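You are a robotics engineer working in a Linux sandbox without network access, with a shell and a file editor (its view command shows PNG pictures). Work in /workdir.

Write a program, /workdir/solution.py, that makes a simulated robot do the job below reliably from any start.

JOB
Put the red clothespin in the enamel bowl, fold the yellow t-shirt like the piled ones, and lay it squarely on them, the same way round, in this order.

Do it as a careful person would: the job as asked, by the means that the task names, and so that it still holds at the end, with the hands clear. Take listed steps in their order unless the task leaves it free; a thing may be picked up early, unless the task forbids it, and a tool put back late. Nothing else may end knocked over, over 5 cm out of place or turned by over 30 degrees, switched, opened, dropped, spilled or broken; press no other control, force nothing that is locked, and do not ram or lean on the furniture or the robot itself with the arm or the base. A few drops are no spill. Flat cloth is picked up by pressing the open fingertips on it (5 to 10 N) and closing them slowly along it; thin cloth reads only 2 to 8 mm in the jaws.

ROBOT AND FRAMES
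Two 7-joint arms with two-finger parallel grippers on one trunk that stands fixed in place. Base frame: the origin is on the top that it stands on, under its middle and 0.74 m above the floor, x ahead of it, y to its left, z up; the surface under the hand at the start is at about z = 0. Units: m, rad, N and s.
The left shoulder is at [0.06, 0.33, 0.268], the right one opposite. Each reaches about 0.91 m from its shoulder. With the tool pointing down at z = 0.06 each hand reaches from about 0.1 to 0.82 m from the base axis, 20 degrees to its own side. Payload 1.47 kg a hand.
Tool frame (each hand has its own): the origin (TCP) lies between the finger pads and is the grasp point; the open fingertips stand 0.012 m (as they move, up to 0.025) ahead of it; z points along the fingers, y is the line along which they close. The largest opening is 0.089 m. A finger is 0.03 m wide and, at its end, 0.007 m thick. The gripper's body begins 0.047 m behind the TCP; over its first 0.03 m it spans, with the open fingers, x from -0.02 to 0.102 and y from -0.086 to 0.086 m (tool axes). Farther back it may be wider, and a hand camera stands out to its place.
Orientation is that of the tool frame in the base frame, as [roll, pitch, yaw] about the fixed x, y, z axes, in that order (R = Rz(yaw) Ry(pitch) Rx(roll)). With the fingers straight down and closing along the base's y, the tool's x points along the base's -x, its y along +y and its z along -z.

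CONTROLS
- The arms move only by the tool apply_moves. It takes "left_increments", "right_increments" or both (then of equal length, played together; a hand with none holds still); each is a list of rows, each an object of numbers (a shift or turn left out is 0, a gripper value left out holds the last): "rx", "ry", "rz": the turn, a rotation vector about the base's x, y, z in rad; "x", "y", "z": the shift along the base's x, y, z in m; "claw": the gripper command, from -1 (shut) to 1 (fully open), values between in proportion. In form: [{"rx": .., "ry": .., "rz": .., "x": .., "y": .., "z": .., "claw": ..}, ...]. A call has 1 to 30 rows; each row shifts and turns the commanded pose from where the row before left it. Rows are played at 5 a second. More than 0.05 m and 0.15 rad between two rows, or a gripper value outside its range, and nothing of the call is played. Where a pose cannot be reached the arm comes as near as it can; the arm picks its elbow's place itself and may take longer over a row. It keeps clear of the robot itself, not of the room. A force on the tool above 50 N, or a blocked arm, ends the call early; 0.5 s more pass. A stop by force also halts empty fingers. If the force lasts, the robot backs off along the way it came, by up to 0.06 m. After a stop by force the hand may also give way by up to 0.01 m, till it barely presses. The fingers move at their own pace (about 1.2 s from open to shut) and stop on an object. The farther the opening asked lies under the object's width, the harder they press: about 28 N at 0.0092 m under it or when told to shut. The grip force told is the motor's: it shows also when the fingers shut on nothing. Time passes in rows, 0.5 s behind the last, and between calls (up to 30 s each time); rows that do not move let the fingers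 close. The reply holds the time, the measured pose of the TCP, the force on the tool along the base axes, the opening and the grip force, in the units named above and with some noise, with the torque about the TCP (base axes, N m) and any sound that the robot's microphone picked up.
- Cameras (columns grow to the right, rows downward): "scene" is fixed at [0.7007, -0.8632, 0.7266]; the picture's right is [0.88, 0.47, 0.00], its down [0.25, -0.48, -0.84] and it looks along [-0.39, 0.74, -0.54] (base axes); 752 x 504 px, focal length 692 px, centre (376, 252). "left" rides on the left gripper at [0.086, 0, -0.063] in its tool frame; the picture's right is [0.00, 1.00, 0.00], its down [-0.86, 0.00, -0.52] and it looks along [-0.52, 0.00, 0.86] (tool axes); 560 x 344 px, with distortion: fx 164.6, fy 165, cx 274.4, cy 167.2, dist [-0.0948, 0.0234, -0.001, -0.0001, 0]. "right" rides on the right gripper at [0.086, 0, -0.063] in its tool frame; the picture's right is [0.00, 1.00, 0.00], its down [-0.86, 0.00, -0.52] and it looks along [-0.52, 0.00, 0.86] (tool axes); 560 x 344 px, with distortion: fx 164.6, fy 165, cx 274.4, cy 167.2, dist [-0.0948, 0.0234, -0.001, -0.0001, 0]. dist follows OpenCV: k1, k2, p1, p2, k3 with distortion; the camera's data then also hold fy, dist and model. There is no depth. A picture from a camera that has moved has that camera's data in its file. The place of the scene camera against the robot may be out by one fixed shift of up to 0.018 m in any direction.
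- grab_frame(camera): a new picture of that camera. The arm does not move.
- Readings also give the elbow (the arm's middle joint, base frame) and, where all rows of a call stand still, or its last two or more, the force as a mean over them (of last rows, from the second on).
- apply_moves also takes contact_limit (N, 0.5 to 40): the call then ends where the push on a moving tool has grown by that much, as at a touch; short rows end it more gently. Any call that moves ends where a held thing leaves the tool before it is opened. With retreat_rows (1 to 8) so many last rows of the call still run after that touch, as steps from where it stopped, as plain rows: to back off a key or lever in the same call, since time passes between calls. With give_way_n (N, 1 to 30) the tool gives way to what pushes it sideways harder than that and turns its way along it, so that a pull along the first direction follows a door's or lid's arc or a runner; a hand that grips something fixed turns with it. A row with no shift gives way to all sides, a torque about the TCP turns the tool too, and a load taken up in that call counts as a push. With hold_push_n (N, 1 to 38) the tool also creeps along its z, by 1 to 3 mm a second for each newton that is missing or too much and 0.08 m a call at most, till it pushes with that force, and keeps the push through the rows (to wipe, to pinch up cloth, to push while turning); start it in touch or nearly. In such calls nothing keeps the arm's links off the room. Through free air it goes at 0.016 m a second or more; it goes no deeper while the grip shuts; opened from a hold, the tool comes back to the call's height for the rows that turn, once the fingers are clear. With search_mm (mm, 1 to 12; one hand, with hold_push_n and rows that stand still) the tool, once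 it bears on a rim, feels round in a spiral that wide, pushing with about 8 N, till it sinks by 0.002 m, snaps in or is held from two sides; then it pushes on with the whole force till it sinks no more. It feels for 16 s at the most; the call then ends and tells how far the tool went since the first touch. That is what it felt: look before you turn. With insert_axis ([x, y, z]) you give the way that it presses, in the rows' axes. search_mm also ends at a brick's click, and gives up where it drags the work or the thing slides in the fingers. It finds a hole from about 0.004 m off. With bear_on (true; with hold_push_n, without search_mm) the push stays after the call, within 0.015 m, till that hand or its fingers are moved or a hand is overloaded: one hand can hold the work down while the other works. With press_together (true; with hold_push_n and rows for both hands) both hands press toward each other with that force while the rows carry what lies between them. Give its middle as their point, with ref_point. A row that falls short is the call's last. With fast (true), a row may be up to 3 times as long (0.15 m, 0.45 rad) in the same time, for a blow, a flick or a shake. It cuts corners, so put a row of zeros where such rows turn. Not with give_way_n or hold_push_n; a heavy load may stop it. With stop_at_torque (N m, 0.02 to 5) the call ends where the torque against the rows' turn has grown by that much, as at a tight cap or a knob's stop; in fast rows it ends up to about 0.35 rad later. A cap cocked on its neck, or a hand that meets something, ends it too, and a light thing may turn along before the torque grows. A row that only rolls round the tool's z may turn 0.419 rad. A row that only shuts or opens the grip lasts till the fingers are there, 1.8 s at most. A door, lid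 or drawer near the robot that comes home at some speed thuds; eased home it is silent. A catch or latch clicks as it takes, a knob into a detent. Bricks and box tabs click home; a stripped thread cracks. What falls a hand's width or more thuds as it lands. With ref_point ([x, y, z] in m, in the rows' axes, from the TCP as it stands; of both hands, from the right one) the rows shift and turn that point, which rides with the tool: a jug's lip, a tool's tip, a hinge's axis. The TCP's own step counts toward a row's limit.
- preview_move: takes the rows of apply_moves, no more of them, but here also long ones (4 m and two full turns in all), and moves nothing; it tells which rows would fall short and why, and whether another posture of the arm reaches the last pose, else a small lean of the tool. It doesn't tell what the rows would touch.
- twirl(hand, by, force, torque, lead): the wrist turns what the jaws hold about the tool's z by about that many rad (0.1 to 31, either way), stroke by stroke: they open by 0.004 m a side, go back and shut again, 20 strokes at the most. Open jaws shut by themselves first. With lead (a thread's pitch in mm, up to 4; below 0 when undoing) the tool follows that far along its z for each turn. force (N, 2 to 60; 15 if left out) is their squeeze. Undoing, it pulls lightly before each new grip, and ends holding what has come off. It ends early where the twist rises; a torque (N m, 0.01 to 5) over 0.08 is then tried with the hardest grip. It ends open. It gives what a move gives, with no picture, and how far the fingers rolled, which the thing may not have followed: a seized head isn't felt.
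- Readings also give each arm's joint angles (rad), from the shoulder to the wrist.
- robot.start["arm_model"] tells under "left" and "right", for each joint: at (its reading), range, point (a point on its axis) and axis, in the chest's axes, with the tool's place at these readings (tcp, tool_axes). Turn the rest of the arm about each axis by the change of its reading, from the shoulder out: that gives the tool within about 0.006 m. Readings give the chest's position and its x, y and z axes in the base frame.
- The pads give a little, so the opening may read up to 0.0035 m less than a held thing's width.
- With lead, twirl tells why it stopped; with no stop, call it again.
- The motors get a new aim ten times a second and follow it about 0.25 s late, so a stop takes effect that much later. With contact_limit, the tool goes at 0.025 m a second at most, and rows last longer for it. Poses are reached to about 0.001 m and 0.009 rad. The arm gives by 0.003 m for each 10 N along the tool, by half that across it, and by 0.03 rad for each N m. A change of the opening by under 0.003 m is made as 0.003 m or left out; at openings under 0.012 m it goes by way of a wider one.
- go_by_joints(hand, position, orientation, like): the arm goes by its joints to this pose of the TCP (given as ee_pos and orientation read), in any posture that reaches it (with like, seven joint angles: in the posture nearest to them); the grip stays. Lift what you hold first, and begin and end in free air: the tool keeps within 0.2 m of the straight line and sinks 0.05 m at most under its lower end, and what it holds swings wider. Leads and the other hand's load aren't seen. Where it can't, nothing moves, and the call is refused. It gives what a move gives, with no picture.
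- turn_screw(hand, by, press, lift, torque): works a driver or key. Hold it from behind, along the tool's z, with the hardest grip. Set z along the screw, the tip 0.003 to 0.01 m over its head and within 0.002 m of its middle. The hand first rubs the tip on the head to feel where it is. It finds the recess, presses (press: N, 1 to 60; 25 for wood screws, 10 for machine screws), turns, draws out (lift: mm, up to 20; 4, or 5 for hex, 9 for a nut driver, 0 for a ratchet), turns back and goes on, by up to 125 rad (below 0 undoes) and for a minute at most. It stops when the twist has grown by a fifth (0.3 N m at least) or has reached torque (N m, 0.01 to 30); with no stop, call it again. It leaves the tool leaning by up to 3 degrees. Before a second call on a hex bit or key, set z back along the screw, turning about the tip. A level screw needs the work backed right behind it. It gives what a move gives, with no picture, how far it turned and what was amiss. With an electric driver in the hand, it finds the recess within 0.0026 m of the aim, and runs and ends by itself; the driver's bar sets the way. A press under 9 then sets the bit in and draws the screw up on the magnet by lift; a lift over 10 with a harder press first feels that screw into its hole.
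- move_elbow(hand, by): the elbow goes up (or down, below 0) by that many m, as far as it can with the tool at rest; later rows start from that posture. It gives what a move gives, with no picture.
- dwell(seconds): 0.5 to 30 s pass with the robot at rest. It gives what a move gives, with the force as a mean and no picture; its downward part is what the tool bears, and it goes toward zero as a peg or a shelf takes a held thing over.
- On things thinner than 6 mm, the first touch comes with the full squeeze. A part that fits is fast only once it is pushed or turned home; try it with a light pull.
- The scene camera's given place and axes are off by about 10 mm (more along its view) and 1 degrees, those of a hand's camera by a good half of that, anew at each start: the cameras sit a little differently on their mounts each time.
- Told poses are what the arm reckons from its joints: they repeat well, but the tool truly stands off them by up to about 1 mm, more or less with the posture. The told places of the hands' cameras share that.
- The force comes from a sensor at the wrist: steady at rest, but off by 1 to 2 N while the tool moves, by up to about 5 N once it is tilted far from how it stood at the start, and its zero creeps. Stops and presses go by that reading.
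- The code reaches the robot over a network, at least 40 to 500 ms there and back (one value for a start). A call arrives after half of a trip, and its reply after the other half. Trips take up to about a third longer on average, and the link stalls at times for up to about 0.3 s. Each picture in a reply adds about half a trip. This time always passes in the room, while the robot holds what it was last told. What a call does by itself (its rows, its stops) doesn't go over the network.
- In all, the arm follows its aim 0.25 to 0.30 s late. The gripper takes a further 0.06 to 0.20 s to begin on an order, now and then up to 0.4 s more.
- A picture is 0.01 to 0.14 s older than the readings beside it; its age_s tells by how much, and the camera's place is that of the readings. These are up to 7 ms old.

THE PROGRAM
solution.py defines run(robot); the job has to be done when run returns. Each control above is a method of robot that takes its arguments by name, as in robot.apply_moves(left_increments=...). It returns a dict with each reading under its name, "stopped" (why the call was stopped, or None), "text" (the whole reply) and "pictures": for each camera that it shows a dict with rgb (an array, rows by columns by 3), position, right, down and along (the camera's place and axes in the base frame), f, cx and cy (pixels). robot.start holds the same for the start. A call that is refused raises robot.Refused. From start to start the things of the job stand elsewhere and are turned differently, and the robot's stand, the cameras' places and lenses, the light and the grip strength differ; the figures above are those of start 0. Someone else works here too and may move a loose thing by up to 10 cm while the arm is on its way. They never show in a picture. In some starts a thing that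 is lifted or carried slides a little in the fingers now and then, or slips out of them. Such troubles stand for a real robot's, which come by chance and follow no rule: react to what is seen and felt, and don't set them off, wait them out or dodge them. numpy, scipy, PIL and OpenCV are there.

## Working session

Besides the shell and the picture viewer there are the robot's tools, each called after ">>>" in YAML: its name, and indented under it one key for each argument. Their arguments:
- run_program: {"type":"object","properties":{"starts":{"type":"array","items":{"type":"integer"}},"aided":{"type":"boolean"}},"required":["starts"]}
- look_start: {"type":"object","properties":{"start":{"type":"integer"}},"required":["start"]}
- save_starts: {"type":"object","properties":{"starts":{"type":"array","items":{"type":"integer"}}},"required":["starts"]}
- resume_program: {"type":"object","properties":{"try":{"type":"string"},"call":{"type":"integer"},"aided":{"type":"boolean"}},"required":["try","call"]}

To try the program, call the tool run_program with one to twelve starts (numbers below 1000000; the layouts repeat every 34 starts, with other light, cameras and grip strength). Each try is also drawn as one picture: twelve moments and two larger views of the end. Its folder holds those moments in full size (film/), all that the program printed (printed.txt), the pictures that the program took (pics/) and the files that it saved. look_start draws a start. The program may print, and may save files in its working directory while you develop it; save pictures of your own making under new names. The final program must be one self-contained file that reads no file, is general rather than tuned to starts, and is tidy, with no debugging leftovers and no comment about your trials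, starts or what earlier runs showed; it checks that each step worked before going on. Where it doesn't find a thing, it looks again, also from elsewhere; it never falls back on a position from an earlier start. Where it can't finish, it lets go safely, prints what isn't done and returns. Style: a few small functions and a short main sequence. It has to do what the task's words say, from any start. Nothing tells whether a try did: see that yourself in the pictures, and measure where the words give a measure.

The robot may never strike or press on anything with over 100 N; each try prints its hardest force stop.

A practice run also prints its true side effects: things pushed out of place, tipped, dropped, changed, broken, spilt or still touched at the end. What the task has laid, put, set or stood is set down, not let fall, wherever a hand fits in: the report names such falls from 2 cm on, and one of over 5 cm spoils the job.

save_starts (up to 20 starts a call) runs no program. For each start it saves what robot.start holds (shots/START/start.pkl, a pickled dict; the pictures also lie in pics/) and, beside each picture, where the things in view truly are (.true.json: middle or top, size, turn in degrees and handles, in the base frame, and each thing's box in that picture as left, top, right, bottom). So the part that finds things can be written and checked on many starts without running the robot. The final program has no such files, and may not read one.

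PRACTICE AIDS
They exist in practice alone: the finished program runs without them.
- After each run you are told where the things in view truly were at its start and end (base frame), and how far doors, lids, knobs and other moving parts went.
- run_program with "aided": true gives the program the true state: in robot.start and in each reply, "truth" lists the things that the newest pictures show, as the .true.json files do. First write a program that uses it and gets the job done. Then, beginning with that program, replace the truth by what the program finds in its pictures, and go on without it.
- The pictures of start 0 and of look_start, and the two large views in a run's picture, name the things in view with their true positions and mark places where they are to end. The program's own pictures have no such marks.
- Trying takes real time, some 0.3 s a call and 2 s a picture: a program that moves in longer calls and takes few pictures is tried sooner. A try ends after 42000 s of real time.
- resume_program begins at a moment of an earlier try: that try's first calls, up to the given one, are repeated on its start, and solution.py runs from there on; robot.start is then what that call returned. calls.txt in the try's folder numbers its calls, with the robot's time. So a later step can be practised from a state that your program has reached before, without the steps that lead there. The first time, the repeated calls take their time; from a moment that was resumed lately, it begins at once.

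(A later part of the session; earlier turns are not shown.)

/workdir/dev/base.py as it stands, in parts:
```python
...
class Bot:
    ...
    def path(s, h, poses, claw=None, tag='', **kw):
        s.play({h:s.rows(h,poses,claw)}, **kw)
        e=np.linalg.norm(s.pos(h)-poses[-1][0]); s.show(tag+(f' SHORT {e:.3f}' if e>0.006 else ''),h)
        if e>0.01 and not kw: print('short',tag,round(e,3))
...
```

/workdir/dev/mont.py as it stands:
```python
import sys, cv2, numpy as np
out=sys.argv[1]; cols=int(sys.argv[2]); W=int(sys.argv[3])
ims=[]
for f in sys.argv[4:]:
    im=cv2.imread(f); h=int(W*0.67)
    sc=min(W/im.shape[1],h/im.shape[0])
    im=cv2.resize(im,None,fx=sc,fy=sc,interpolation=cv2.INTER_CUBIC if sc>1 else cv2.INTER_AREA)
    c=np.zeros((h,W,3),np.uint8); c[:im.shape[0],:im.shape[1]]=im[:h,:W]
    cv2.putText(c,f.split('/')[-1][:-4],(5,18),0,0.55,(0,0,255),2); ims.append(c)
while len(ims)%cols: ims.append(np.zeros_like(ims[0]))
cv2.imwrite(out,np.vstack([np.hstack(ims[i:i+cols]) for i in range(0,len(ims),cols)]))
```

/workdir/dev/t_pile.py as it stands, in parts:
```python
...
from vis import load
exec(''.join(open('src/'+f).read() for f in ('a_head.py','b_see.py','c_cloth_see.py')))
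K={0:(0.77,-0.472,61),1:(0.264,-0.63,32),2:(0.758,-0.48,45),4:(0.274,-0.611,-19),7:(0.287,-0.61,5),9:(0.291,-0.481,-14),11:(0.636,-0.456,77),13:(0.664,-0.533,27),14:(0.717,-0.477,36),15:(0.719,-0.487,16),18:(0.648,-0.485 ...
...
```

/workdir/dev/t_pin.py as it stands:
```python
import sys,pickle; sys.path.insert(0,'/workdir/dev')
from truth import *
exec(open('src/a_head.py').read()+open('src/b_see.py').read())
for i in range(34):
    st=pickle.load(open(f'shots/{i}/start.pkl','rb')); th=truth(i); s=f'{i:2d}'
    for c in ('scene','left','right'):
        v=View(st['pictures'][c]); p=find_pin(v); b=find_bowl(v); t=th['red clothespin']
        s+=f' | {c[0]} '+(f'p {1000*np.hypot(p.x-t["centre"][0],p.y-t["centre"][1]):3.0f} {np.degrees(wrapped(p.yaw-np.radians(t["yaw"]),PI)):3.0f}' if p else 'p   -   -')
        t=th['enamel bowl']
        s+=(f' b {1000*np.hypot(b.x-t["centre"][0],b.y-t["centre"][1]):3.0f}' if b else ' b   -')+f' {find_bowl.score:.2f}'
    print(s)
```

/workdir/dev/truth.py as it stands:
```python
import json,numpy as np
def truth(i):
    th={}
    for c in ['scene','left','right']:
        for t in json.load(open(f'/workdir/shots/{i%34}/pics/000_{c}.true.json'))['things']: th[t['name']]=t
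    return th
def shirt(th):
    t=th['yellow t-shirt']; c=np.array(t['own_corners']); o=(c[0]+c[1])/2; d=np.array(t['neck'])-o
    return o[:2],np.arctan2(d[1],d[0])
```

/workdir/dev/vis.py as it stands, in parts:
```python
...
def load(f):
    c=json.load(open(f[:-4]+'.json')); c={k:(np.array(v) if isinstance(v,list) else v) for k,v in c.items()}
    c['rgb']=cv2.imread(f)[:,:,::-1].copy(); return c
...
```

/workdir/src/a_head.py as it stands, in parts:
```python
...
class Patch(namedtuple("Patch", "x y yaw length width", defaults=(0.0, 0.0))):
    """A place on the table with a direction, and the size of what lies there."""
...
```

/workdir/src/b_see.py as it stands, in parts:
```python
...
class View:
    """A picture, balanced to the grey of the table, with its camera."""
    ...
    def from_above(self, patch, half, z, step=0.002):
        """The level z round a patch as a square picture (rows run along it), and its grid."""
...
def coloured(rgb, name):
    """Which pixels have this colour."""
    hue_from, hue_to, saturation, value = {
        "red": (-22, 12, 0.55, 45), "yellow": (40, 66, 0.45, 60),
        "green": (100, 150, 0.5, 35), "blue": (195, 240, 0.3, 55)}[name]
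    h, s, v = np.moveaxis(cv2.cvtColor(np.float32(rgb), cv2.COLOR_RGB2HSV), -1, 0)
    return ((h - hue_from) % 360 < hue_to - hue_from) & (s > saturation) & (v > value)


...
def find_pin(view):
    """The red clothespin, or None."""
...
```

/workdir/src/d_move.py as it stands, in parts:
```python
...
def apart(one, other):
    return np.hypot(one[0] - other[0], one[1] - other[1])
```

>>> run_program:
  starts: [2,6,11,16,24,10,26,28,20,31,22,29]

```text
start 2: the program crashed; ended at 9 s after 7 calls; force stops 0; side effects: none; picture: runs/010_start2/film.png
truly, at the start (base frame, m): red clothespin middle [0.092, 0.059, 0.008], turned -16.0 degrees; enamel bowl middle [0.356, 0.246, 0.025], turned 114.0 degrees; yellow t-shirt middle [0.491, -0.13, 0.002], its own corners (two of the hem, then the upper outer ends) [[0.462, -0.414, 0.002], [0.213, -0.193, 0.002], [0.377, 0.123, 0.003], [0.756, -0.211, 0.003]], the middle of its top edge [0.625, 0.022, 0.002], 100% lying open; green clothespin middle [0.367, 0.251, 0.012], turned -70.0 degrees; blue clothespin middle [0.345, 0.241, 0.012], turned 122.0 degrees
truly, at the end (base frame, m): red clothespin middle [0.092, 0.059, 0.008], turned -16.0 degrees; enamel bowl middle [0.356, 0.246, 0.025], turned 114.0 degrees; yellow t-shirt middle [0.491, -0.13, 0.002], its own corners (two of the hem, then the upper outer ends) [[0.462, -0.414, 0.002], [0.213, -0.193, 0.002], [0.377, 0.123, 0.003], [0.756, -0.211, 0.003]], the middle of its top edge [0.625, 0.022, 0.002], 100% lying open; blue clothespin middle [0.345, 0.241, 0.012], turned 122.0 degrees; green clothespin middle [0.367, 0.251, 0.012], turned -70.0 degrees
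Traceback (most recent call last):
  File "solution.py", line 503, in run
    put_pin_in_bowl(left)
    ~~~~~~~~~~~~~~~^^^^^^
  File "solution.py", line 472, in put_pin_in_bowl
    if pick_pin(hand):
       ~~~~~~~~^^^^^^
  File "solution.py", line 440, in pick_pin
    hand.follow([(pin.at(z=0.1), tool), (pin.at(z=0.06), tool)], PIN_OPENING)
    ~~~~~~~~~~~^^^^^^^^^^^^^^^^^^^^^^^^^^^^^^^^^^^^^^^^^^^^^^^^^^^^^^^^^^^^^^
  File "solution.py", line 329, in follow
    (tip, tool), rows = self.pose, []
                        ^^^^^^^^^
  File "solution.py", line 298, in pose
    tool = Rotation.from_euler("xyz", self.reply[self.side + "_orientation"]).as_matrix()
                                      ~~~~~~~~~~^^^^^^^^^^^^^^^^^^^^^^^^^^^^
KeyError: 'left_orientation'

start 6: the program crashed; ended at 9 s after 7 calls; force stops 0; side effects: none; picture: runs/010_start6/film.png
truly, at the start (base frame, m): red clothespin middle [0.049, 0.111, 0.008], turned -111.0 degrees; enamel bowl middle [0.425, 0.279, 0.025], turned 1.0 degrees; yellow t-shirt middle [0.361, -0.081, 0.002], its own corners (two of the hem, then the upper outer ends) [[0.125, -0.241, 0.002], [0.135, 0.092, 0.002], [0.483, 0.168, 0.003], [0.468, -0.337, 0.003]], the middle of its top edge [0.564, -0.087, 0.002], 100% lying open; blue clothespin middle [0.424, 0.291, 0.012], turned 9.0 degrees; green clothespin middle [0.425, 0.267, 0.012], turned 177.0 degrees
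truly, at the end (base frame, m): red clothespin middle [0.049, 0.111, 0.008], turned -111.0 degrees; enamel bowl middle [0.425, 0.279, 0.025], turned 1.0 degrees; yellow t-shirt middle [0.361, -0.081, 0.002], its own corners (two of the hem, then the upper outer ends) [[0.125, -0.241, 0.002], [0.135, 0.092, 0.002], [0.483, 0.168, 0.003], [0.468, -0.337, 0.003]], the middle of its top edge [0.564, -0.087, 0.002], 100% lying open; folded blue t-shirt middle [0.242, -0.55, 0.031], turned -67.0 degrees; green clothespin middle [0.425, 0.267, 0.012], turned 177.0 degrees; blue clothespin middle [0.424, 0.291, 0.012], turned 9.0 degrees; folded green t-shirt middle [0.255, -0.553, 0.01], turned -69.0 degrees
Traceback (most recent call last):
  File "solution.py", line 503, in run
    put_pin_in_bowl(left)
    ~~~~~~~~~~~~~~~^^^^^^
  File "solution.py", line 472, in put_pin_in_bowl
    if pick_pin(hand):
       ~~~~~~~~^^^^^^
  File "solution.py", line 440, in pick_pin
    hand.follow([(pin.at(z=0.1), tool), (pin.at(z=0.06), tool)], PIN_OPENING)
    ~~~~~~~~~~~^^^^^^^^^^^^^^^^^^^^^^^^^^^^^^^^^^^^^^^^^^^^^^^^^^^^^^^^^^^^^^
  File "solution.py", line 329, in follow
    (tip, tool), rows = self.pose, []
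                        ^^^^^^^^^
  File "solution.py", line 298, in pose
    tool = Rotation.from_euler("xyz", self.reply[self.side + "_orientation"]).as_matrix()
                                      ~~~~~~~~~~^^^^^^^^^^^^^^^^^^^^^^^^^^^^
KeyError: 'left_orientation'

start 11: the program crashed; ended at 16 s after 11 calls; force stops 0; side effects: none; picture: runs/010_start11/film.png
truly, at the start (base frame, m): red clothespin middle [0.124, 0.069, 0.008], turned -15.0 degrees; enamel bowl middle [0.184, 0.198, 0.025], turned -147.0 degrees; yellow t-shirt middle [0.406, -0.114, 0.002], its own corners (two of the hem, then the upper outer ends) [[0.359, -0.396, 0.002], [0.124, -0.16, 0.002], [0.31, 0.145, 0.003], [0.665, -0.213, 0.003]], the middle of its top edge [0.55, 0.028, 0.002], 100% lying open; blue clothespin middle [0.191, 0.188, 0.012], turned -139.0 degrees; green clothespin middle [0.178, 0.208, 0.012], turned 29.0 degrees; folded blue t-shirt middle [0.636, -0.456, 0.031], turned -13.0 degrees; folded green t-shirt middle [0.648, -0.45, 0.01], turned -16.0 degrees
truly, at the end (base frame, m): red clothespin middle [0.124, 0.069, 0.008], turned -15.0 degrees; enamel bowl middle [0.184, 0.198, 0.025], turned -147.0 degrees; yellow t-shirt middle [0.406, -0.114, 0.002], its own corners (two of the hem, then the upper outer ends) [[0.359, -0.396, 0.002], [0.124, -0.16, 0.002], [0.31, 0.145, 0.003], [0.665, -0.213, 0.003]], the middle of its top edge [0.55, 0.028, 0.002], 100% lying open; blue clothespin middle [0.191, 0.188, 0.012], turned -139.0 degrees; green clothespin middle [0.178, 0.208, 0.012], turned 29.0 degrees
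Traceback (most recent call last):
  File "solution.py", line 503, in run
    put_pin_in_bowl(left)
    ~~~~~~~~~~~~~~~^^^^^^
  File "solution.py", line 472, in put_pin_in_bowl
    if pick_pin(hand):
       ~~~~~~~~^^^^^^
  File "solution.py", line 440, in pick_pin
    hand.follow([(pin.at(z=0.1), tool), (pin.at(z=0.06), tool)], PIN_OPENING)
    ~~~~~~~~~~~^^^^^^^^^^^^^^^^^^^^^^^^^^^^^^^^^^^^^^^^^^^^^^^^^^^^^^^^^^^^^^
  File "solution.py", line 329, in follow
    (tip, tool), rows = self.pose, []
                        ^^^^^^^^^
  File "solution.py", line 298, in pose
    tool = Rotation.from_euler("xyz", self.reply[self.side + "_orientation"]).as_matrix()
                                      ~~~~~~~~~~^^^^^^^^^^^^^^^^^^^^^^^^^^^^
KeyError: 'left_orientation'

start 16: the program crashed; ended at 9 s after 5 calls; force stops 0; side effects: none; picture: runs/010_start16/film.png
truly, at the start (base frame, m): red clothespin middle [0.199, 0.316, 0.008], turned 79.0 degrees; enamel bowl middle [0.473, 0.37, 0.025], turned -21.0 degrees; yellow t-shirt middle [0.364, -0.104, 0.002], its own corners (two of the hem, then the upper outer ends) [[0.114, -0.241, 0.002], [0.154, 0.089, 0.002], [0.508, 0.133, 0.003], [0.448, -0.368, 0.003]], the middle of its top edge [0.565, -0.128, 0.002], 100% lying open; blue clothespin middle [0.478, 0.381, 0.012], turned -13.0 degrees; green clothespin middle [0.469, 0.359, 0.012], turned 155.0 degrees
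truly, at the end (base frame, m): red clothespin middle [0.199, 0.316, 0.008], turned 79.0 degrees; enamel bowl middle [0.473, 0.37, 0.025], turned -21.0 degrees; yellow t-shirt middle [0.364, -0.104, 0.002], its own corners (two of the hem, then the upper outer ends) [[0.114, -0.241, 0.002], [0.154, 0.089, 0.002], [0.508, 0.133, 0.003], [0.448, -0.368, 0.003]], the middle of its top edge [0.565, -0.128, 0.002], 100% lying open; green clothespin middle [0.469, 0.359, 0.012], turned 155.0 degrees; blue clothespin middle [0.478, 0.381, 0.012], turned -13.0 degrees; folded blue t-shirt middle [0.302, -0.488, 0.031], turned -57.0 degrees; folded green t-shirt middle [0.314, -0.492, 0.01], turned -59.0 degrees
Traceback (most recent call last):
  File "solution.py", line 503, in run
    put_pin_in_bowl(left)
    ~~~~~~~~~~~~~~~^^^^^^
  File "solution.py", line 472, in put_pin_in_bowl
    if pick_pin(hand):
       ~~~~~~~~^^^^^^
  File "solution.py", line 440, in pick_pin
    hand.follow([(pin.at(z=0.1), tool), (pin.at(z=0.06), tool)], PIN_OPENING)
    ~~~~~~~~~~~^^^^^^^^^^^^^^^^^^^^^^^^^^^^^^^^^^^^^^^^^^^^^^^^^^^^^^^^^^^^^^
  File "solution.py", line 329, in follow
    (tip, tool), rows = self.pose, []
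                        ^^^^^^^^^
  File "solution.py", line 298, in pose
    tool = Rotation.from_euler("xyz", self.reply[self.side + "_orientation"]).as_matrix()
                                      ~~~~~~~~~~^^^^^^^^^^^^^^^^^^^^^^^^^^^^
KeyError: 'left_orientation'

start 24: the program crashed; ended at 20 s after 27 calls; force stops 0; side effects: none; picture: runs/010_start24/film.png
truly, at the start (base frame, m): red clothespin middle [0.174, 0.26, 0.008], turned 31.0 degrees; enamel bowl middle [0.497, 0.259, 0.025], turned -62.0 degrees; yellow t-shirt middle [0.295, -0.113, 0.002], its own corners (two of the hem, then the upper outer ends) [[0.037, -0.235, 0.002], [0.097, 0.092, 0.002], [0.454, 0.114, 0.003], [0.362, -0.382, 0.003]], the middle of its top edge [0.494, -0.15, 0.002], 100% lying open; green clothespin middle [0.486, 0.253, 0.012], turned 114.0 degrees; blue clothespin middle [0.507, 0.264, 0.012], turned -54.0 degrees
truly, at the end (base frame, m): red clothespin middle [0.174, 0.26, 0.008], turned 31.0 degrees; enamel bowl middle [0.497, 0.259, 0.025], turned -62.0 degrees; yellow t-shirt middle [0.295, -0.113, 0.002], its own corners (two of the hem, then the upper outer ends) [[0.037, -0.235, 0.002], [0.097, 0.092, 0.002], [0.454, 0.114, 0.003], [0.362, -0.382, 0.003]], the middle of its top edge [0.494, -0.15, 0.002], 100% lying open; green clothespin middle [0.486, 0.253, 0.012], turned 114.0 degrees; blue clothespin middle [0.507, 0.264, 0.012], turned -54.0 degrees; folded blue t-shirt middle [0.198, -0.586, 0.031], turned -101.0 degrees
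PIN Trouble('the red clothespin could not be followed')
Traceback (most recent call last):
  File "solution.py", line 503, in run
    put_pin_in_bowl(left)
    ~~~~~~~~~~~~~~~^^^^^^
  File "solution.py", line 472, in put_pin_in_bowl
    if pick_pin(hand):
       ~~~~~~~~^^^^^^
  File "solution.py", line 437, in pick_pin
    pin, yaw = hover_over(hand, find_pin, "red clothespin", 0.0, 0.1)
               ~~~~~~~~~~^^^^^^^^^^^^^^^^^^^^^^^^^^^^^^^^^^^^^^^^^^^^
  File "solution.py", line 429, in hover_over
    raise Trouble(f"the {name} could not be followed")
<run_path>.Trouble: the red clothespin could not be followed

During handling of the above exception, another exception occurred:

Traceback (most recent call last):
  File "solution.py", line 505, in run
    print('PIN', repr(e)[:300]); left.rise(0.15)
                                 ~~~~~~~~~^^^^^^
  File "solution.py", line 350, in rise
    tip, tool = self.pose
                ^^^^^^^^^
  File "solution.py", line 298, in pose
    tool = Rotation.from_euler("xyz", self.reply[self.side + "_orientation"]).as_matrix()
                                      ~~~~~~~~~~^^^^^^^^^^^^^^^^^^^^^^^^^^^^
KeyError: 'left_orientation'

start 10: the program crashed; ended at 16 s after 9 calls; force stops 0; side effects: none; picture: runs/010_start10/film.png
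truly, at the start (base frame, m): red clothespin middle [0.145, 0.207, 0.008], turned -177.0 degrees; enamel bowl middle [0.5, 0.143, 0.025], turned -88.0 degrees; yellow t-shirt middle [0.431, -0.179, 0.002], its own corners (two of the hem, then the upper outer ends) [[0.162, -0.274, 0.002], [0.255, 0.045, 0.002], [0.611, 0.032, 0.003], [0.471, -0.453, 0.003]], the middle of its top edge [0.626, -0.235, 0.002], 100% lying open; green clothespin middle [0.488, 0.142, 0.012], turned 88.0 degrees; blue clothespin middle [0.512, 0.143, 0.012], turned -80.0 degrees
truly, at the end (base frame, m): red clothespin middle [0.145, 0.207, 0.008], turned -177.0 degrees; enamel bowl middle [0.5, 0.143, 0.025], turned -88.0 degrees; yellow t-shirt middle [0.431, -0.179, 0.002], its own corners (two of the hem, then the upper outer ends) [[0.162, -0.274, 0.002], [0.255, 0.045, 0.002], [0.611, 0.032, 0.003], [0.471, -0.453, 0.003]], the middle of its top edge [0.626, -0.235, 0.002], 100% lying open; blue clothespin middle [0.512, 0.143, 0.012], turned -80.0 degrees
Traceback (most recent call last):
  File "solution.py", line 503, in run
    put_pin_in_bowl(left)
    ~~~~~~~~~~~~~~~^^^^^^
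  File "solution.py", line 472, in put_pin_in_bowl
    if pick_pin(hand):
       ~~~~~~~~^^^^^^
  File "solution.py", line 440, in pick_pin
    hand.follow([(pin.at(z=0.1), tool), (pin.at(z=0.06), tool)], PIN_OPENING)
    ~~~~~~~~~~~^^^^^^^^^^^^^^^^^^^^^^^^^^^^^^^^^^^^^^^^^^^^^^^^^^^^^^^^^^^^^^
  File "solution.py", line 329, in follow
    (tip, tool), rows = self.pose, []
                        ^^^^^^^^^
  File "solution.py", line 298, in pose
    tool = Rotation.from_euler("xyz", self.reply[self.side + "_orientation"]).as_matrix()
                                      ~~~~~~~~~~^^^^^^^^^^^^^^^^^^^^^^^^^^^^
KeyError: 'left_orientation'

start 26: the program crashed; ended at 9 s after 7 calls; force stops 0; side effects: none; picture: runs/010_start26/film.png
truly, at the start (base frame, m): red clothespin middle [0.114, 0.176, 0.008], turned -40.0 degrees; enamel bowl middle [0.315, 0.201, 0.025], turned -157.0 degrees; yellow t-shirt middle [0.419, -0.187, 0.002], its own corners (two of the hem, then the upper outer ends) [[0.443, -0.471, 0.002], [0.157, -0.3, 0.002], [0.261, 0.041, 0.003], [0.694, -0.218, 0.003]], the middle of its top edge [0.523, -0.013, 0.002], 100% lying open; blue clothespin middle [0.32, 0.189, 0.012], turned -149.0 degrees; green clothespin middle [0.31, 0.212, 0.012], turned 19.0 degrees
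truly, at the end (base frame, m): red clothespin middle [0.114, 0.176, 0.008], turned -40.0 degrees; enamel bowl middle [0.315, 0.201, 0.025], turned -157.0 degrees; yellow t-shirt middle [0.419, -0.187, 0.002], its own corners (two of the hem, then the upper outer ends) [[0.443, -0.471, 0.002], [0.157, -0.3, 0.002], [0.261, 0.041, 0.003], [0.694, -0.218, 0.003]], the middle of its top edge [0.523, -0.013, 0.002], 100% lying open; green clothespin middle [0.31, 0.212, 0.012], turned 19.0 degrees; blue clothespin middle [0.32, 0.189, 0.012], turned -149.0 degrees
Traceback (most recent call last):
  File "solution.py", line 503, in run
    put_pin_in_bowl(left)
    ~~~~~~~~~~~~~~~^^^^^^
  File "solution.py", line 472, in put_pin_in_bowl
    if pick_pin(hand):
       ~~~~~~~~^^^^^^
  File "solution.py", line 440, in pick_pin
    hand.follow([(pin.at(z=0.1), tool), (pin.at(z=0.06), tool)], PIN_OPENING)
    ~~~~~~~~~~~^^^^^^^^^^^^^^^^^^^^^^^^^^^^^^^^^^^^^^^^^^^^^^^^^^^^^^^^^^^^^^
  File "solution.py", line 329, in follow
    (tip, tool), rows = self.pose, []
                        ^^^^^^^^^
  File "solution.py", line 298, in pose
    tool = Rotation.from_euler("xyz", self.reply[self.side + "_orientation"]).as_matrix()
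                                      ~~~~~~~~~~^^^^^^^^^^^^^^^^^^^^^^^^^^^^
KeyError: 'left_orientation'

start 28: the program crashed; ended at 18 s after 13 calls; force stops 0; side effects: none; picture: runs/010_start28/film.png
truly, at the start (base frame, m): red clothespin middle [0.186, 0.206, 0.008], turned -12.0 degrees; enamel bowl middle [0.409, 0.405, 0.025], turned 70.0 degrees; yellow t-shirt middle [0.34, -0.067, 0.002], its own corners (two of the hem, then the upper outer ends) [[0.077, -0.177, 0.002], [0.152, 0.147, 0.002], [0.509, 0.152, 0.003], [0.395, -0.339, 0.003]], the middle of its top edge [0.537, -0.113, 0.002], 100% lying open; green clothespin middle [0.421, 0.401, 0.012], turned -114.0 degrees; blue clothespin middle [0.398, 0.409, 0.012], turned 78.0 degrees
truly, at the end (base frame, m): red clothespin middle [0.186, 0.206, 0.008], turned -12.0 degrees; enamel bowl middle [0.409, 0.405, 0.025], turned 70.0 degrees; yellow t-shirt middle [0.34, -0.067, 0.002], its own corners (two of the hem, then the upper outer ends) [[0.077, -0.177, 0.002], [0.152, 0.147, 0.002], [0.509, 0.152, 0.003], [0.395, -0.339, 0.003]], the middle of its top edge [0.537, -0.113, 0.002], 100% lying open; blue clothespin middle [0.398, 0.409, 0.012], turned 78.0 degrees; green clothespin middle [0.421, 0.401, 0.012], turned -114.0 degrees; folded blue t-shirt middle [0.317, -0.549, 0.031], turned -116.0 degrees
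Traceback (most recent call last):
  File "solution.py", line 503, in run
    put_pin_in_bowl(left)
    ~~~~~~~~~~~~~~~^^^^^^
  File "solution.py", line 472, in put_pin_in_bowl
    if pick_pin(hand):
       ~~~~~~~~^^^^^^
  File "solution.py", line 440, in pick_pin
    hand.follow([(pin.at(z=0.1), tool), (pin.at(z=0.06), tool)], PIN_OPENING)
    ~~~~~~~~~~~^^^^^^^^^^^^^^^^^^^^^^^^^^^^^^^^^^^^^^^^^^^^^^^^^^^^^^^^^^^^^^
  File "solution.py", line 329, in follow
    (tip, tool), rows = self.pose, []
                        ^^^^^^^^^
  File "solution.py", line 298, in pose
    tool = Rotation.from_euler("xyz", self.reply[self.side + "_orientation"]).as_matrix()
                                      ~~~~~~~~~~^^^^^^^^^^^^^^^^^^^^^^^^^^^^
KeyError: 'left_orientation'

start 20: the program crashed; ended at 9 s after 7 calls; force stops 0; side effects: none; picture: runs/010_start20/film.png
truly, at the start (base frame, m): red clothespin middle [0.2, 0.012, 0.008], turned -146.0 degrees; enamel bowl middle [0.227, 0.272, 0.025], turned 105.0 degrees; yellow t-shirt middle [0.504, -0.158, 0.002], its own corners (two of the hem, then the upper outer ends) [[0.456, -0.44, 0.002], [0.222, -0.202, 0.002], [0.408, 0.102, 0.003], [0.762, -0.258, 0.003]], the middle of its top edge [0.648, -0.016, 0.002], 100% lying open; green clothespin middle [0.239, 0.276, 0.012], turned -79.0 degrees; blue clothespin middle [0.216, 0.269, 0.012], turned 113.0 degrees; folded blue t-shirt middle [0.692, -0.55, 0.031], turned -33.0 degrees; folded green t-shirt middle [0.7, -0.54, 0.01], turned -35.0 degrees
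truly, at the end (base frame, m): red clothespin middle [0.2, 0.012, 0.008], turned -146.0 degrees; enamel bowl middle [0.227, 0.272, 0.025], turned 105.0 degrees; yellow t-shirt middle [0.504, -0.158, 0.002], its own corners (two of the hem, then the upper outer ends) [[0.456, -0.44, 0.002], [0.222, -0.202, 0.002], [0.408, 0.102, 0.003], [0.762, -0.258, 0.003]], the middle of its top edge [0.648, -0.016, 0.002], 100% lying open; blue clothespin middle [0.216, 0.269, 0.012], turned 113.0 degrees; green clothespin middle [0.239, 0.276, 0.012], turned -79.0 degrees
Traceback (most recent call last):
  File "solution.py", line 503, in run
    put_pin_in_bowl(left)
    ~~~~~~~~~~~~~~~^^^^^^
  File "solution.py", line 472, in put_pin_in_bowl
    if pick_pin(hand):
       ~~~~~~~~^^^^^^
  File "solution.py", line 440, in pick_pin
    hand.follow([(pin.at(z=0.1), tool), (pin.at(z=0.06), tool)], PIN_OPENING)
    ~~~~~~~~~~~^^^^^^^^^^^^^^^^^^^^^^^^^^^^^^^^^^^^^^^^^^^^^^^^^^^^^^^^^^^^^^
  File "solution.py", line 329, in follow
    (tip, tool), rows = self.pose, []
                        ^^^^^^^^^
  File "solution.py", line 298, in pose
    tool = Rotation.from_euler("xyz", self.reply[self.side + "_orientation"]).as_matrix()
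                                      ~~~~~~~~~~^^^^^^^^^^^^^^^^^^^^^^^^^^^^
KeyError: 'left_orientation'

start 31: the program crashed; ended at 14 s after 26 calls; force stops 0; side effects: none; picture: runs/010_start31/film.png
truly, at the start (base frame, m): red clothespin middle [0.317, 0.237, 0.008], turned 171.0 degrees; enamel bowl middle [0.168, 0.5, 0.025], turned 102.0 degrees; yellow t-shirt middle [0.368, -0.015, 0.002], its own corners (two of the hem, then the upper outer ends) [[0.135, -0.18, 0.002], [0.138, 0.153, 0.002], [0.485, 0.236, 0.003], [0.481, -0.268, 0.003]], the middle of its top edge [0.571, -0.016, 0.002], 100% lying open; green clothespin middle [0.18, 0.502, 0.012], turned -82.0 degrees; blue clothespin middle [0.157, 0.497, 0.012], turned 110.0 degrees
truly, at the end (base frame, m): red clothespin middle [0.317, 0.237, 0.008], turned 171.0 degrees; enamel bowl middle [0.168, 0.5, 0.025], turned 102.0 degrees; yellow t-shirt middle [0.368, -0.015, 0.002], its own corners (two of the hem, then the upper outer ends) [[0.135, -0.18, 0.002], [0.138, 0.153, 0.002], [0.485, 0.236, 0.003], [0.481, -0.268, 0.003]], the middle of its top edge [0.571, -0.016, 0.002], 100% lying open; green clothespin middle [0.18, 0.502, 0.012], turned -82.0 degrees; blue clothespin middle [0.157, 0.497, 0.012], turned 110.0 degrees; folded blue t-shirt middle [0.346, -0.419, 0.031], turned -57.0 degrees; folded green t-shirt middle [0.358, -0.423, 0.01], turned -59.0 degrees
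PIN Trouble('the red clothespin could not be followed')
Traceback (most recent call last):
  File "solution.py", line 503, in run
    put_pin_in_bowl(left)
    ~~~~~~~~~~~~~~~^^^^^^
  File "solution.py", line 472, in put_pin_in_bowl
    if pick_pin(hand):
       ~~~~~~~~^^^^^^
  File "solution.py", line 437, in pick_pin
    pin, yaw = hover_over(hand, find_pin, "red clothespin", 0.0, 0.1)
               ~~~~~~~~~~^^^^^^^^^^^^^^^^^^^^^^^^^^^^^^^^^^^^^^^^^^^^
  File "solution.py", line 429, in hover_over
    raise Trouble(f"the {name} could not be followed")
<run_path>.Trouble: the red clothespin could not be followed

During handling of the above exception, another exception occurred:

Traceback (most recent call last):
  File "solution.py", line 505, in run
    print('PIN', repr(e)[:300]); left.rise(0.15)
                                 ~~~~~~~~~^^^^^^
  File "solution.py", line 350, in rise
    tip, tool = self.pose
                ^^^^^^^^^
  File "solution.py", line 298, in pose
    tool = Rotation.from_euler("xyz", self.reply[self.side + "_orientation"]).as_matrix()
                                      ~~~~~~~~~~^^^^^^^^^^^^^^^^^^^^^^^^^^^^
KeyError: 'left_orientation'

start 22: the program crashed; ended at 7 s after 7 calls; force stops 0; side effects: none; picture: runs/010_start22/film.png
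truly, at the start (base frame, m): red clothespin middle [0.583, 0.169, 0.008], turned -166.0 degrees; enamel bowl middle [0.343, 0.036, 0.025], turned -112.0 degrees; yellow t-shirt middle [0.384, -0.3, 0.002], its own corners (two of the hem, then the upper outer ends) [[0.153, -0.467, 0.002], [0.153, -0.134, 0.002], [0.499, -0.048, 0.003], [0.499, -0.552, 0.003]], the middle of its top edge [0.587, -0.3, 0.002], 100% lying open; blue clothespin middle [0.354, 0.032, 0.012], turned -104.0 degrees; green clothespin middle [0.332, 0.041, 0.012], turned 64.0 degrees
truly, at the end (base frame, m): red clothespin middle [0.583, 0.169, 0.008], turned -166.0 degrees; enamel bowl middle [0.343, 0.036, 0.025], turned -112.0 degrees; yellow t-shirt middle [0.384, -0.3, 0.002], its own corners (two of the hem, then the upper outer ends) [[0.153, -0.467, 0.002], [0.153, -0.134, 0.002], [0.499, -0.048, 0.003], [0.499, -0.552, 0.003]], the middle of its top edge [0.587, -0.3, 0.002], 100% lying open; blue clothespin middle [0.354, 0.032, 0.012], turned -104.0 degrees; green clothespin middle [0.332, 0.041, 0.012], turned 64.0 degrees
Traceback (most recent call last):
  File "solution.py", line 503, in run
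    put_pin_in_bowl(left)
    ~~~~~~~~~~~~~~~^^^^^^
  File "solution.py", line 472, in put_pin_in_bowl
    if pick_pin(hand):
       ~~~~~~~~^^^^^^
  File "solution.py", line 440, in pick_pin
    hand.follow([(pin.at(z=0.1), tool), (pin.at(z=0.06), tool)], PIN_OPENING)
    ~~~~~~~~~~~^^^^^^^^^^^^^^^^^^^^^^^^^^^^^^^^^^^^^^^^^^^^^^^^^^^^^^^^^^^^^^
  File "solution.py", line 329, in follow
    (tip, tool), rows = self.pose, []
                        ^^^^^^^^^
  File "solution.py", line 298, in pose
    tool = Rotation.from_euler("xyz", self.reply[self.side + "_orientation"]).as_matrix()
                                      ~~~~~~~~~~^^^^^^^^^^^^^^^^^^^^^^^^^^^^
KeyError: 'left_orientation'

start 29: the program crashed; ended at 10 s after 7 calls; force stops 0; side effects: none; picture: runs/010_start29/film.png
truly, at the start (base frame, m): red clothespin middle [0.418, 0.226, 0.008], turned -71.0 degrees; enamel bowl middle [0.489, 0.389, 0.025], turned 136.0 degrees; yellow t-shirt middle [0.309, -0.082, 0.002], its own corners (two of the hem, then the upper outer ends) [[0.058, -0.218, 0.002], [0.101, 0.113, 0.002], [0.455, 0.154, 0.003], [0.39, -0.346, 0.002]], the middle of its top edge [0.51, -0.108, 0.002], 100% lying open; blue clothespin middle [0.481, 0.381, 0.012], turned 144.0 degrees; green clothespin middle [0.498, 0.398, 0.012], turned -48.0 degrees
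truly, at the end (base frame, m): red clothespin middle [0.418, 0.226, 0.008], turned -71.0 degrees; enamel bowl middle [0.489, 0.389, 0.025], turned 136.0 degrees; yellow t-shirt middle [0.309, -0.082, 0.002], its own corners (two of the hem, then the upper outer ends) [[0.058, -0.218, 0.002], [0.101, 0.113, 0.002], [0.455, 0.154, 0.003], [0.39, -0.346, 0.002]], the middle of its top edge [0.51, -0.108, 0.002], 100% lying open; blue clothespin middle [0.481, 0.381, 0.012], turned 144.0 degrees; green clothespin middle [0.498, 0.398, 0.012], turned -48.0 degrees; folded blue t-shirt middle [0.265, -0.528, 0.031], turned -107.0 degrees
Traceback (most recent call last):
  File "solution.py", line 503, in run
    put_pin_in_bowl(left)
    ~~~~~~~~~~~~~~~^^^^^^
  File "solution.py", line 472, in put_pin_in_bowl
    if pick_pin(hand):
       ~~~~~~~~^^^^^^
  File "solution.py", line 440, in pick_pin
    hand.follow([(pin.at(z=0.1), tool), (pin.at(z=0.06), tool)], PIN_OPENING)
    ~~~~~~~~~~~^^^^^^^^^^^^^^^^^^^^^^^^^^^^^^^^^^^^^^^^^^^^^^^^^^^^^^^^^^^^^^
  File "solution.py", line 329, in follow
    (tip, tool), rows = self.pose, []
                        ^^^^^^^^^
  File "solution.py", line 298, in pose
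    tool = Rotation.from_euler("xyz", self.reply[self.side + "_orientation"]).as_matrix()
                                      ~~~~~~~~~~^^^^^^^^^^^^^^^^^^^^^^^^^^^^
KeyError: 'left_orientation'
```

```bash
cd /workdir; cut -c1-170 runs/010_start24/log.txt | head -8; cut -c1-170 runs/010_start31/log.txt | head -8; cut -c1-170 runs/010_start{11,10,28}/log.txt | grep fly; python3 dev/mont.py view/a.png 3 600 runs/010_start24/p02.png runs/010_start31/p01.png runs/010_start11/p02.png runs/010_start28/p02.png runs/010_start2/p02.png runs/010_start6/p02.png
```

```text
[2.3 7] R fly tip=[ 0.249 -0.46   0.42 ] z=[ 0.  0. -1.] f=[0.3, -0.3, 0.2] gap=0.0887 g=0.1 q=[-0.6 -0.7  0.   2.   0.   1.8 -1.6] 
pic p00 left
pic p01 scene
[7.9 26] L fly tip=[0.184 0.308 0.13 ] z=[-0.29  0.05 -0.95] f=[0.9, -0.8, 0.9] gap=0.0887 g=0.0 q=[ 0.2 -1.   0.   2.9  0.   1.5  0.7] 
pic p02 left
pic p03 left
pic p04 scene
[10.1 39] L fly tip=[0.184 0.308 0.13 ] z=[-0.29  0.05 -0.95] f=[0.9, -0.6, 0.8] gap=0.0887 g=0.1 q=[ 0.2 -1.   0.   2.9  0.   1.5  0.7] 
[2.2 6] R fly tip=[ 0.25 -0.46  0.42] z=[ 0. -0. -1.] f=[0.0, 0.2, 0.4] gap=0.0888 g=0.0 q=[-0.7 -0.7  0.   2.   0.   1.8 -1.6] 
pic p00 left
[5.3 17] L fly tip=[0.311 0.24  0.13 ] z=[ 0.  0. -1.] f=[0.1, -0.1, 0.2] gap=0.0888 g=0.0 q=[ 0.3 -0.6 -0.   2.8 -0.   1.   0.1] 
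pic p01 left
pic p02 left
pic p03 scene
[6.9 26] L fly tip=[0.319 0.235 0.13 ] z=[ 0.  0. -1.] f=[0.3, 0.2, -0.1] gap=0.0888 g=0.0 q=[ 0.3 -0.6  0.   2.8  0.   0.9  0.2] 
pic p04 left
[2.9 9] R fly tip=[ 0.249 -0.46   0.421] z=[-0.  0. -1.] f=[-0.1, -0.1, -0.1] gap=0.0888 g=0.1 q=[-0.6 -0.7  0.   2.   0.   1.9 -1.6] 
[8.0 28] L fly tip=[0.35 0.1  0.3 ] z=[ 0.    0.01 -1.  ] f=[0.2, 0.5, 0.4] gap=0.0888 g=0.0 q=[ 0.7 -0.4  0.   2.1  0.   1.4  0.7] 
[10.8 39] L fly tip=[0.3 0.1 0.3] z=[ 0.  0. -1.] f=[0.1, 0.1, 0.3] gap=0.0888 g=0.1 q=[ 0.8 -0.5  0.   2.2  0.   1.4 -0.8] 
[13.8 50] L fly tip=[0.3 0.1 0.3] z=[-0. -0. -1.] f=[0.4, 0.0, 0.5] gap=0.0888 g=0.1 q=[ 0.8 -0.5 -0.   2.2 -0.   1.4 -2.4] 
[15.7 57] L fly tip=[0.135 0.064 0.13 ] z=[ 0.01  0.   -1.  ] f=[0.0, 0.2, 0.3] gap=0.0888 g=0.1 q=[ 1.3 -0.6  0.   2.8  0.   0.9 -2.1] 
[3.2 10] R fly tip=[ 0.25  -0.459  0.42 ] z=[-0.  0. -1.] f=[-0.2, -0.1, -0.2] gap=0.0889 g=0.1 q=[-0.7 -0.7  0.   2.   0.   1.9 -1.6] 
[9.1 31] L fly tip=[0.35 0.1  0.3 ] z=[-0. -0. -1.] f=[-0.2, 0.1, 0.1] gap=0.0889 g=0.2 q=[ 0.6 -0.4  0.   2.1  0.   1.4  0.7] 
[12.4 44] L fly tip=[0.299 0.1   0.3  ] z=[ 0. -0. -1.] f=[-0.3, 0.2, 0.3] gap=0.0889 g=0.0 q=[ 0.8 -0.5  0.   2.2  0.   1.4 -0.8] 
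[15.4 55] L fly tip=[0.138 0.209 0.13 ] z=[-0.12  0.2  -0.97] f=[-0.2, -0.1, -0.1] gap=0.0889 g=0.0 q=[ 1.  -1.  -0.   3.  -0.   1.4 -2.1] 
[2.2 6] R fly tip=[ 0.25  -0.461  0.42 ] z=[ 0. -0. -1.] f=[0.7, 0.2, -0.4] gap=0.0888 g=0.0 q=[-0.6 -0.7  0.   2.   0.   1.8 -1.6] 
[7.2 22] L fly tip=[0.196 0.245 0.13 ] z=[-0.14  0.09 -0.99] f=[0.0, -0.6, 0.1] gap=0.0888 g=0.0 q=[ 0.6 -1.   0.   3.   0.   1.3  0.3] 
[10.9 38] L fly tip=[0.35 0.1  0.3 ] z=[-0.  0. -1.] f=[0.0, -0.3, 0.2] gap=0.0888 g=0.0 q=[ 0.6 -0.4  0.   2.1  0.   1.4  0.7] 
[14.1 47] L fly tip=[0.3   0.099 0.3  ] z=[ 0. -0. -1.] f=[0.4, -0.3, -0.2] gap=0.0888 g=0.2 q=[ 0.8 -0.5  0.   2.2  0.   1.4 -0.8] 
[17.6 61] L fly tip=[0.192 0.194 0.129] z=[-0.04  0.04 -1.  ] f=[-0.1, -0.6, -0.1] gap=0.0888 g=0.0 q=[ 0.8 -1.  -0.   3.  -0.   1.2 -2.5] 
```

View /workdir/view/a.png

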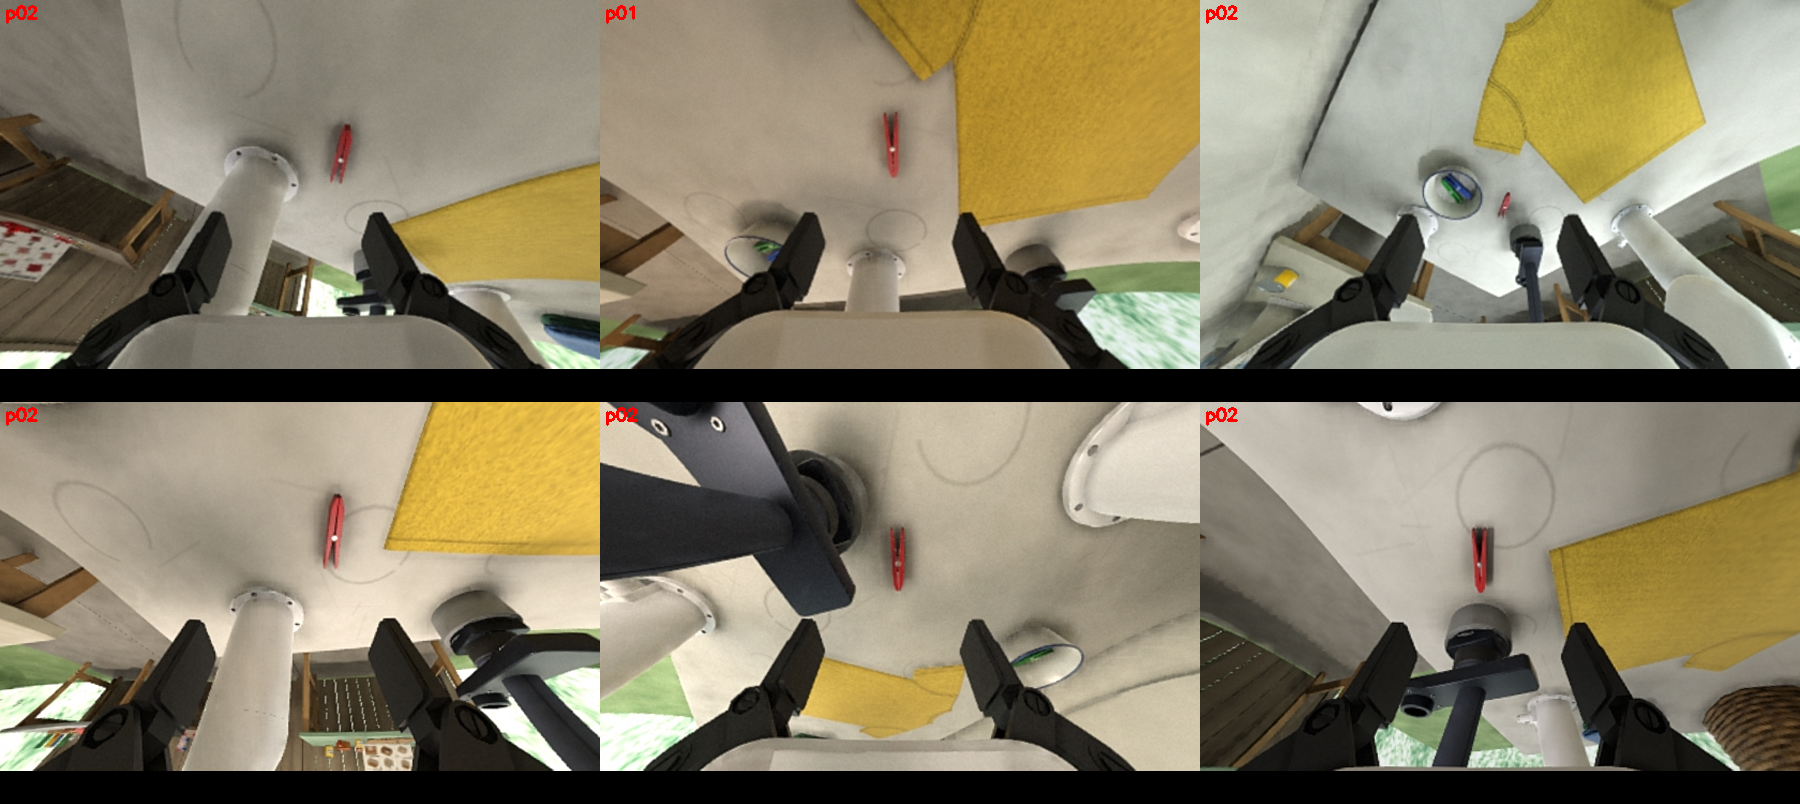

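```bash
cd /workdir; sed -i 's/"red": (-22, 12, 0.55, 45)/"red": (-22, 12, 0.33, 45)/' src/b_see.py; cat > dev/lib.py <<'E'
import sys,pickle,time,os,glob,json; sys.path.insert(0,'/workdir/dev')
from truth import *
from vis import load
exec(''.join(open('/workdir/src/'+f).read() for f in ('a_head.py','b_see.py','c_cloth_see.py','d_move.py')))
def V(f):
    c=load(f); return View(c,np.array(c.get('fix',np.zeros(6))))
def top(v,p,half,z,step=0.001,grid=0.05):
    im=np.ascontiguousarray(np.uint8(np.clip(v.from_above(p,half,z,step)[0][::-1,::-1,::-1],0,255)))
    if grid:
        for a in np.arange(-20,21)*grid:
            for b in np.arange(-20,21)*grid: cv2.circle(im,(int(round((half-b)/step)),int(round((half-a)/step))),2 if abs(a*b)<1e-9 else 1,(0,0,255),-1)
    return im
def sheet(ims,cols,out='/workdir/view/a.png'):
    ims=list(ims)
    while len(ims)%cols: ims.append(ims[0]*0)
    cv2.imwrite(out,np.vstack([np.hstack(ims[i:i+cols]) for i in range(0,len(ims),cols)]))
def label(im,t): cv2.putText(im,t,(4,16),0,0.55,(255,0,0),2); return im
def frame(d,n): return Patch(*json.load(open(f'{d}/{n}.frame')))
def dirs(run): return sorted(glob.glob(f'/workdir/runs/{run}_start*'),key=num)
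def num(d): return int(d.split('start')[1].split('/')[0].split('_')[0])
E
python3 - <<'E'
exec(open('/workdir/dev/lib.py').read())
for d in dirs('010'):
    t=truth(num(d))['red clothespin']; s=''
    for f in sorted(glob.glob(d+'/p*.png'))[:7]:
        p=find_pin(V(f)); s+=(' %3.0f/%2.0f/%2.0f'%(1000*apart(p,t['centre']),p.length*1000,p.width*1000) if p else '     -     ')
    print(num(d),s)
ims=[]
for f in ('010_start2/p02','010_start6/p02','010_start28/p02','010_start11/p03'):
    for z in (0.1,0.14,0.18): ims.append(label(top(V(f'runs/{f}.png'),Patch(0,0,0),0.2,z),f'{f[9:]} {z}'))
sheet([ims[i*3+j] for j in range(3) for i in range(4)],4)
E
python3 dev/t_pin.py | awk '{print $1,$5,$13,$21}' | tr '\n' ';'
```

```text
2      -       14/85/26   4/79/17   4/78/17
6      -       19/82/24   5/82/18   4/83/17
10      -          -        6/75/16   7/83/21   3/80/17
11      -          -        7/64/16   6/72/17   9/69/17   3/76/16
16      -       15/78/17   5/77/17
20      -       23/88/29   6/82/18   5/81/17
22   11/72/15  17/84/26   5/76/17   5/75/16
24      -       50/86/38   7/73/16   8/73/16  50/85/38   8/73/16   8/73/16
26      -       15/75/18   8/75/17   8/75/17
28      -       40/79/22  13/79/17  13/79/18     -       15/67/15  10/81/20
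29    7/78/19  20/87/21   4/77/17   3/74/16
31    6/82/29   6/76/16   6/74/15   3/83/32   6/76/15   6/76/15   3/83/32
0 17 - -;1 18 - -;2 14 - -;3 5 - -;4 32 3 10;5 19 9 14;6 19 - -;7 21 4 -;8 17 4 8;9 16 5 10;10 12 - -;11 3 - -;12 42 2 7;13 25 - -;14 18 - -;15 2 - -;16 15 - -;17 31 11 26;18 11 3 10;19 21 - -;20 23 - -;21 39 5 8;22 17 10 5;23 15 - -;24 50 - -;25 32 - 3;26 15 - -;27 22 - 2;28 40 - -;29 20 7 17;30 20 - 6;31 3 6 -;32 18 10 -;33 6 - 10;
```

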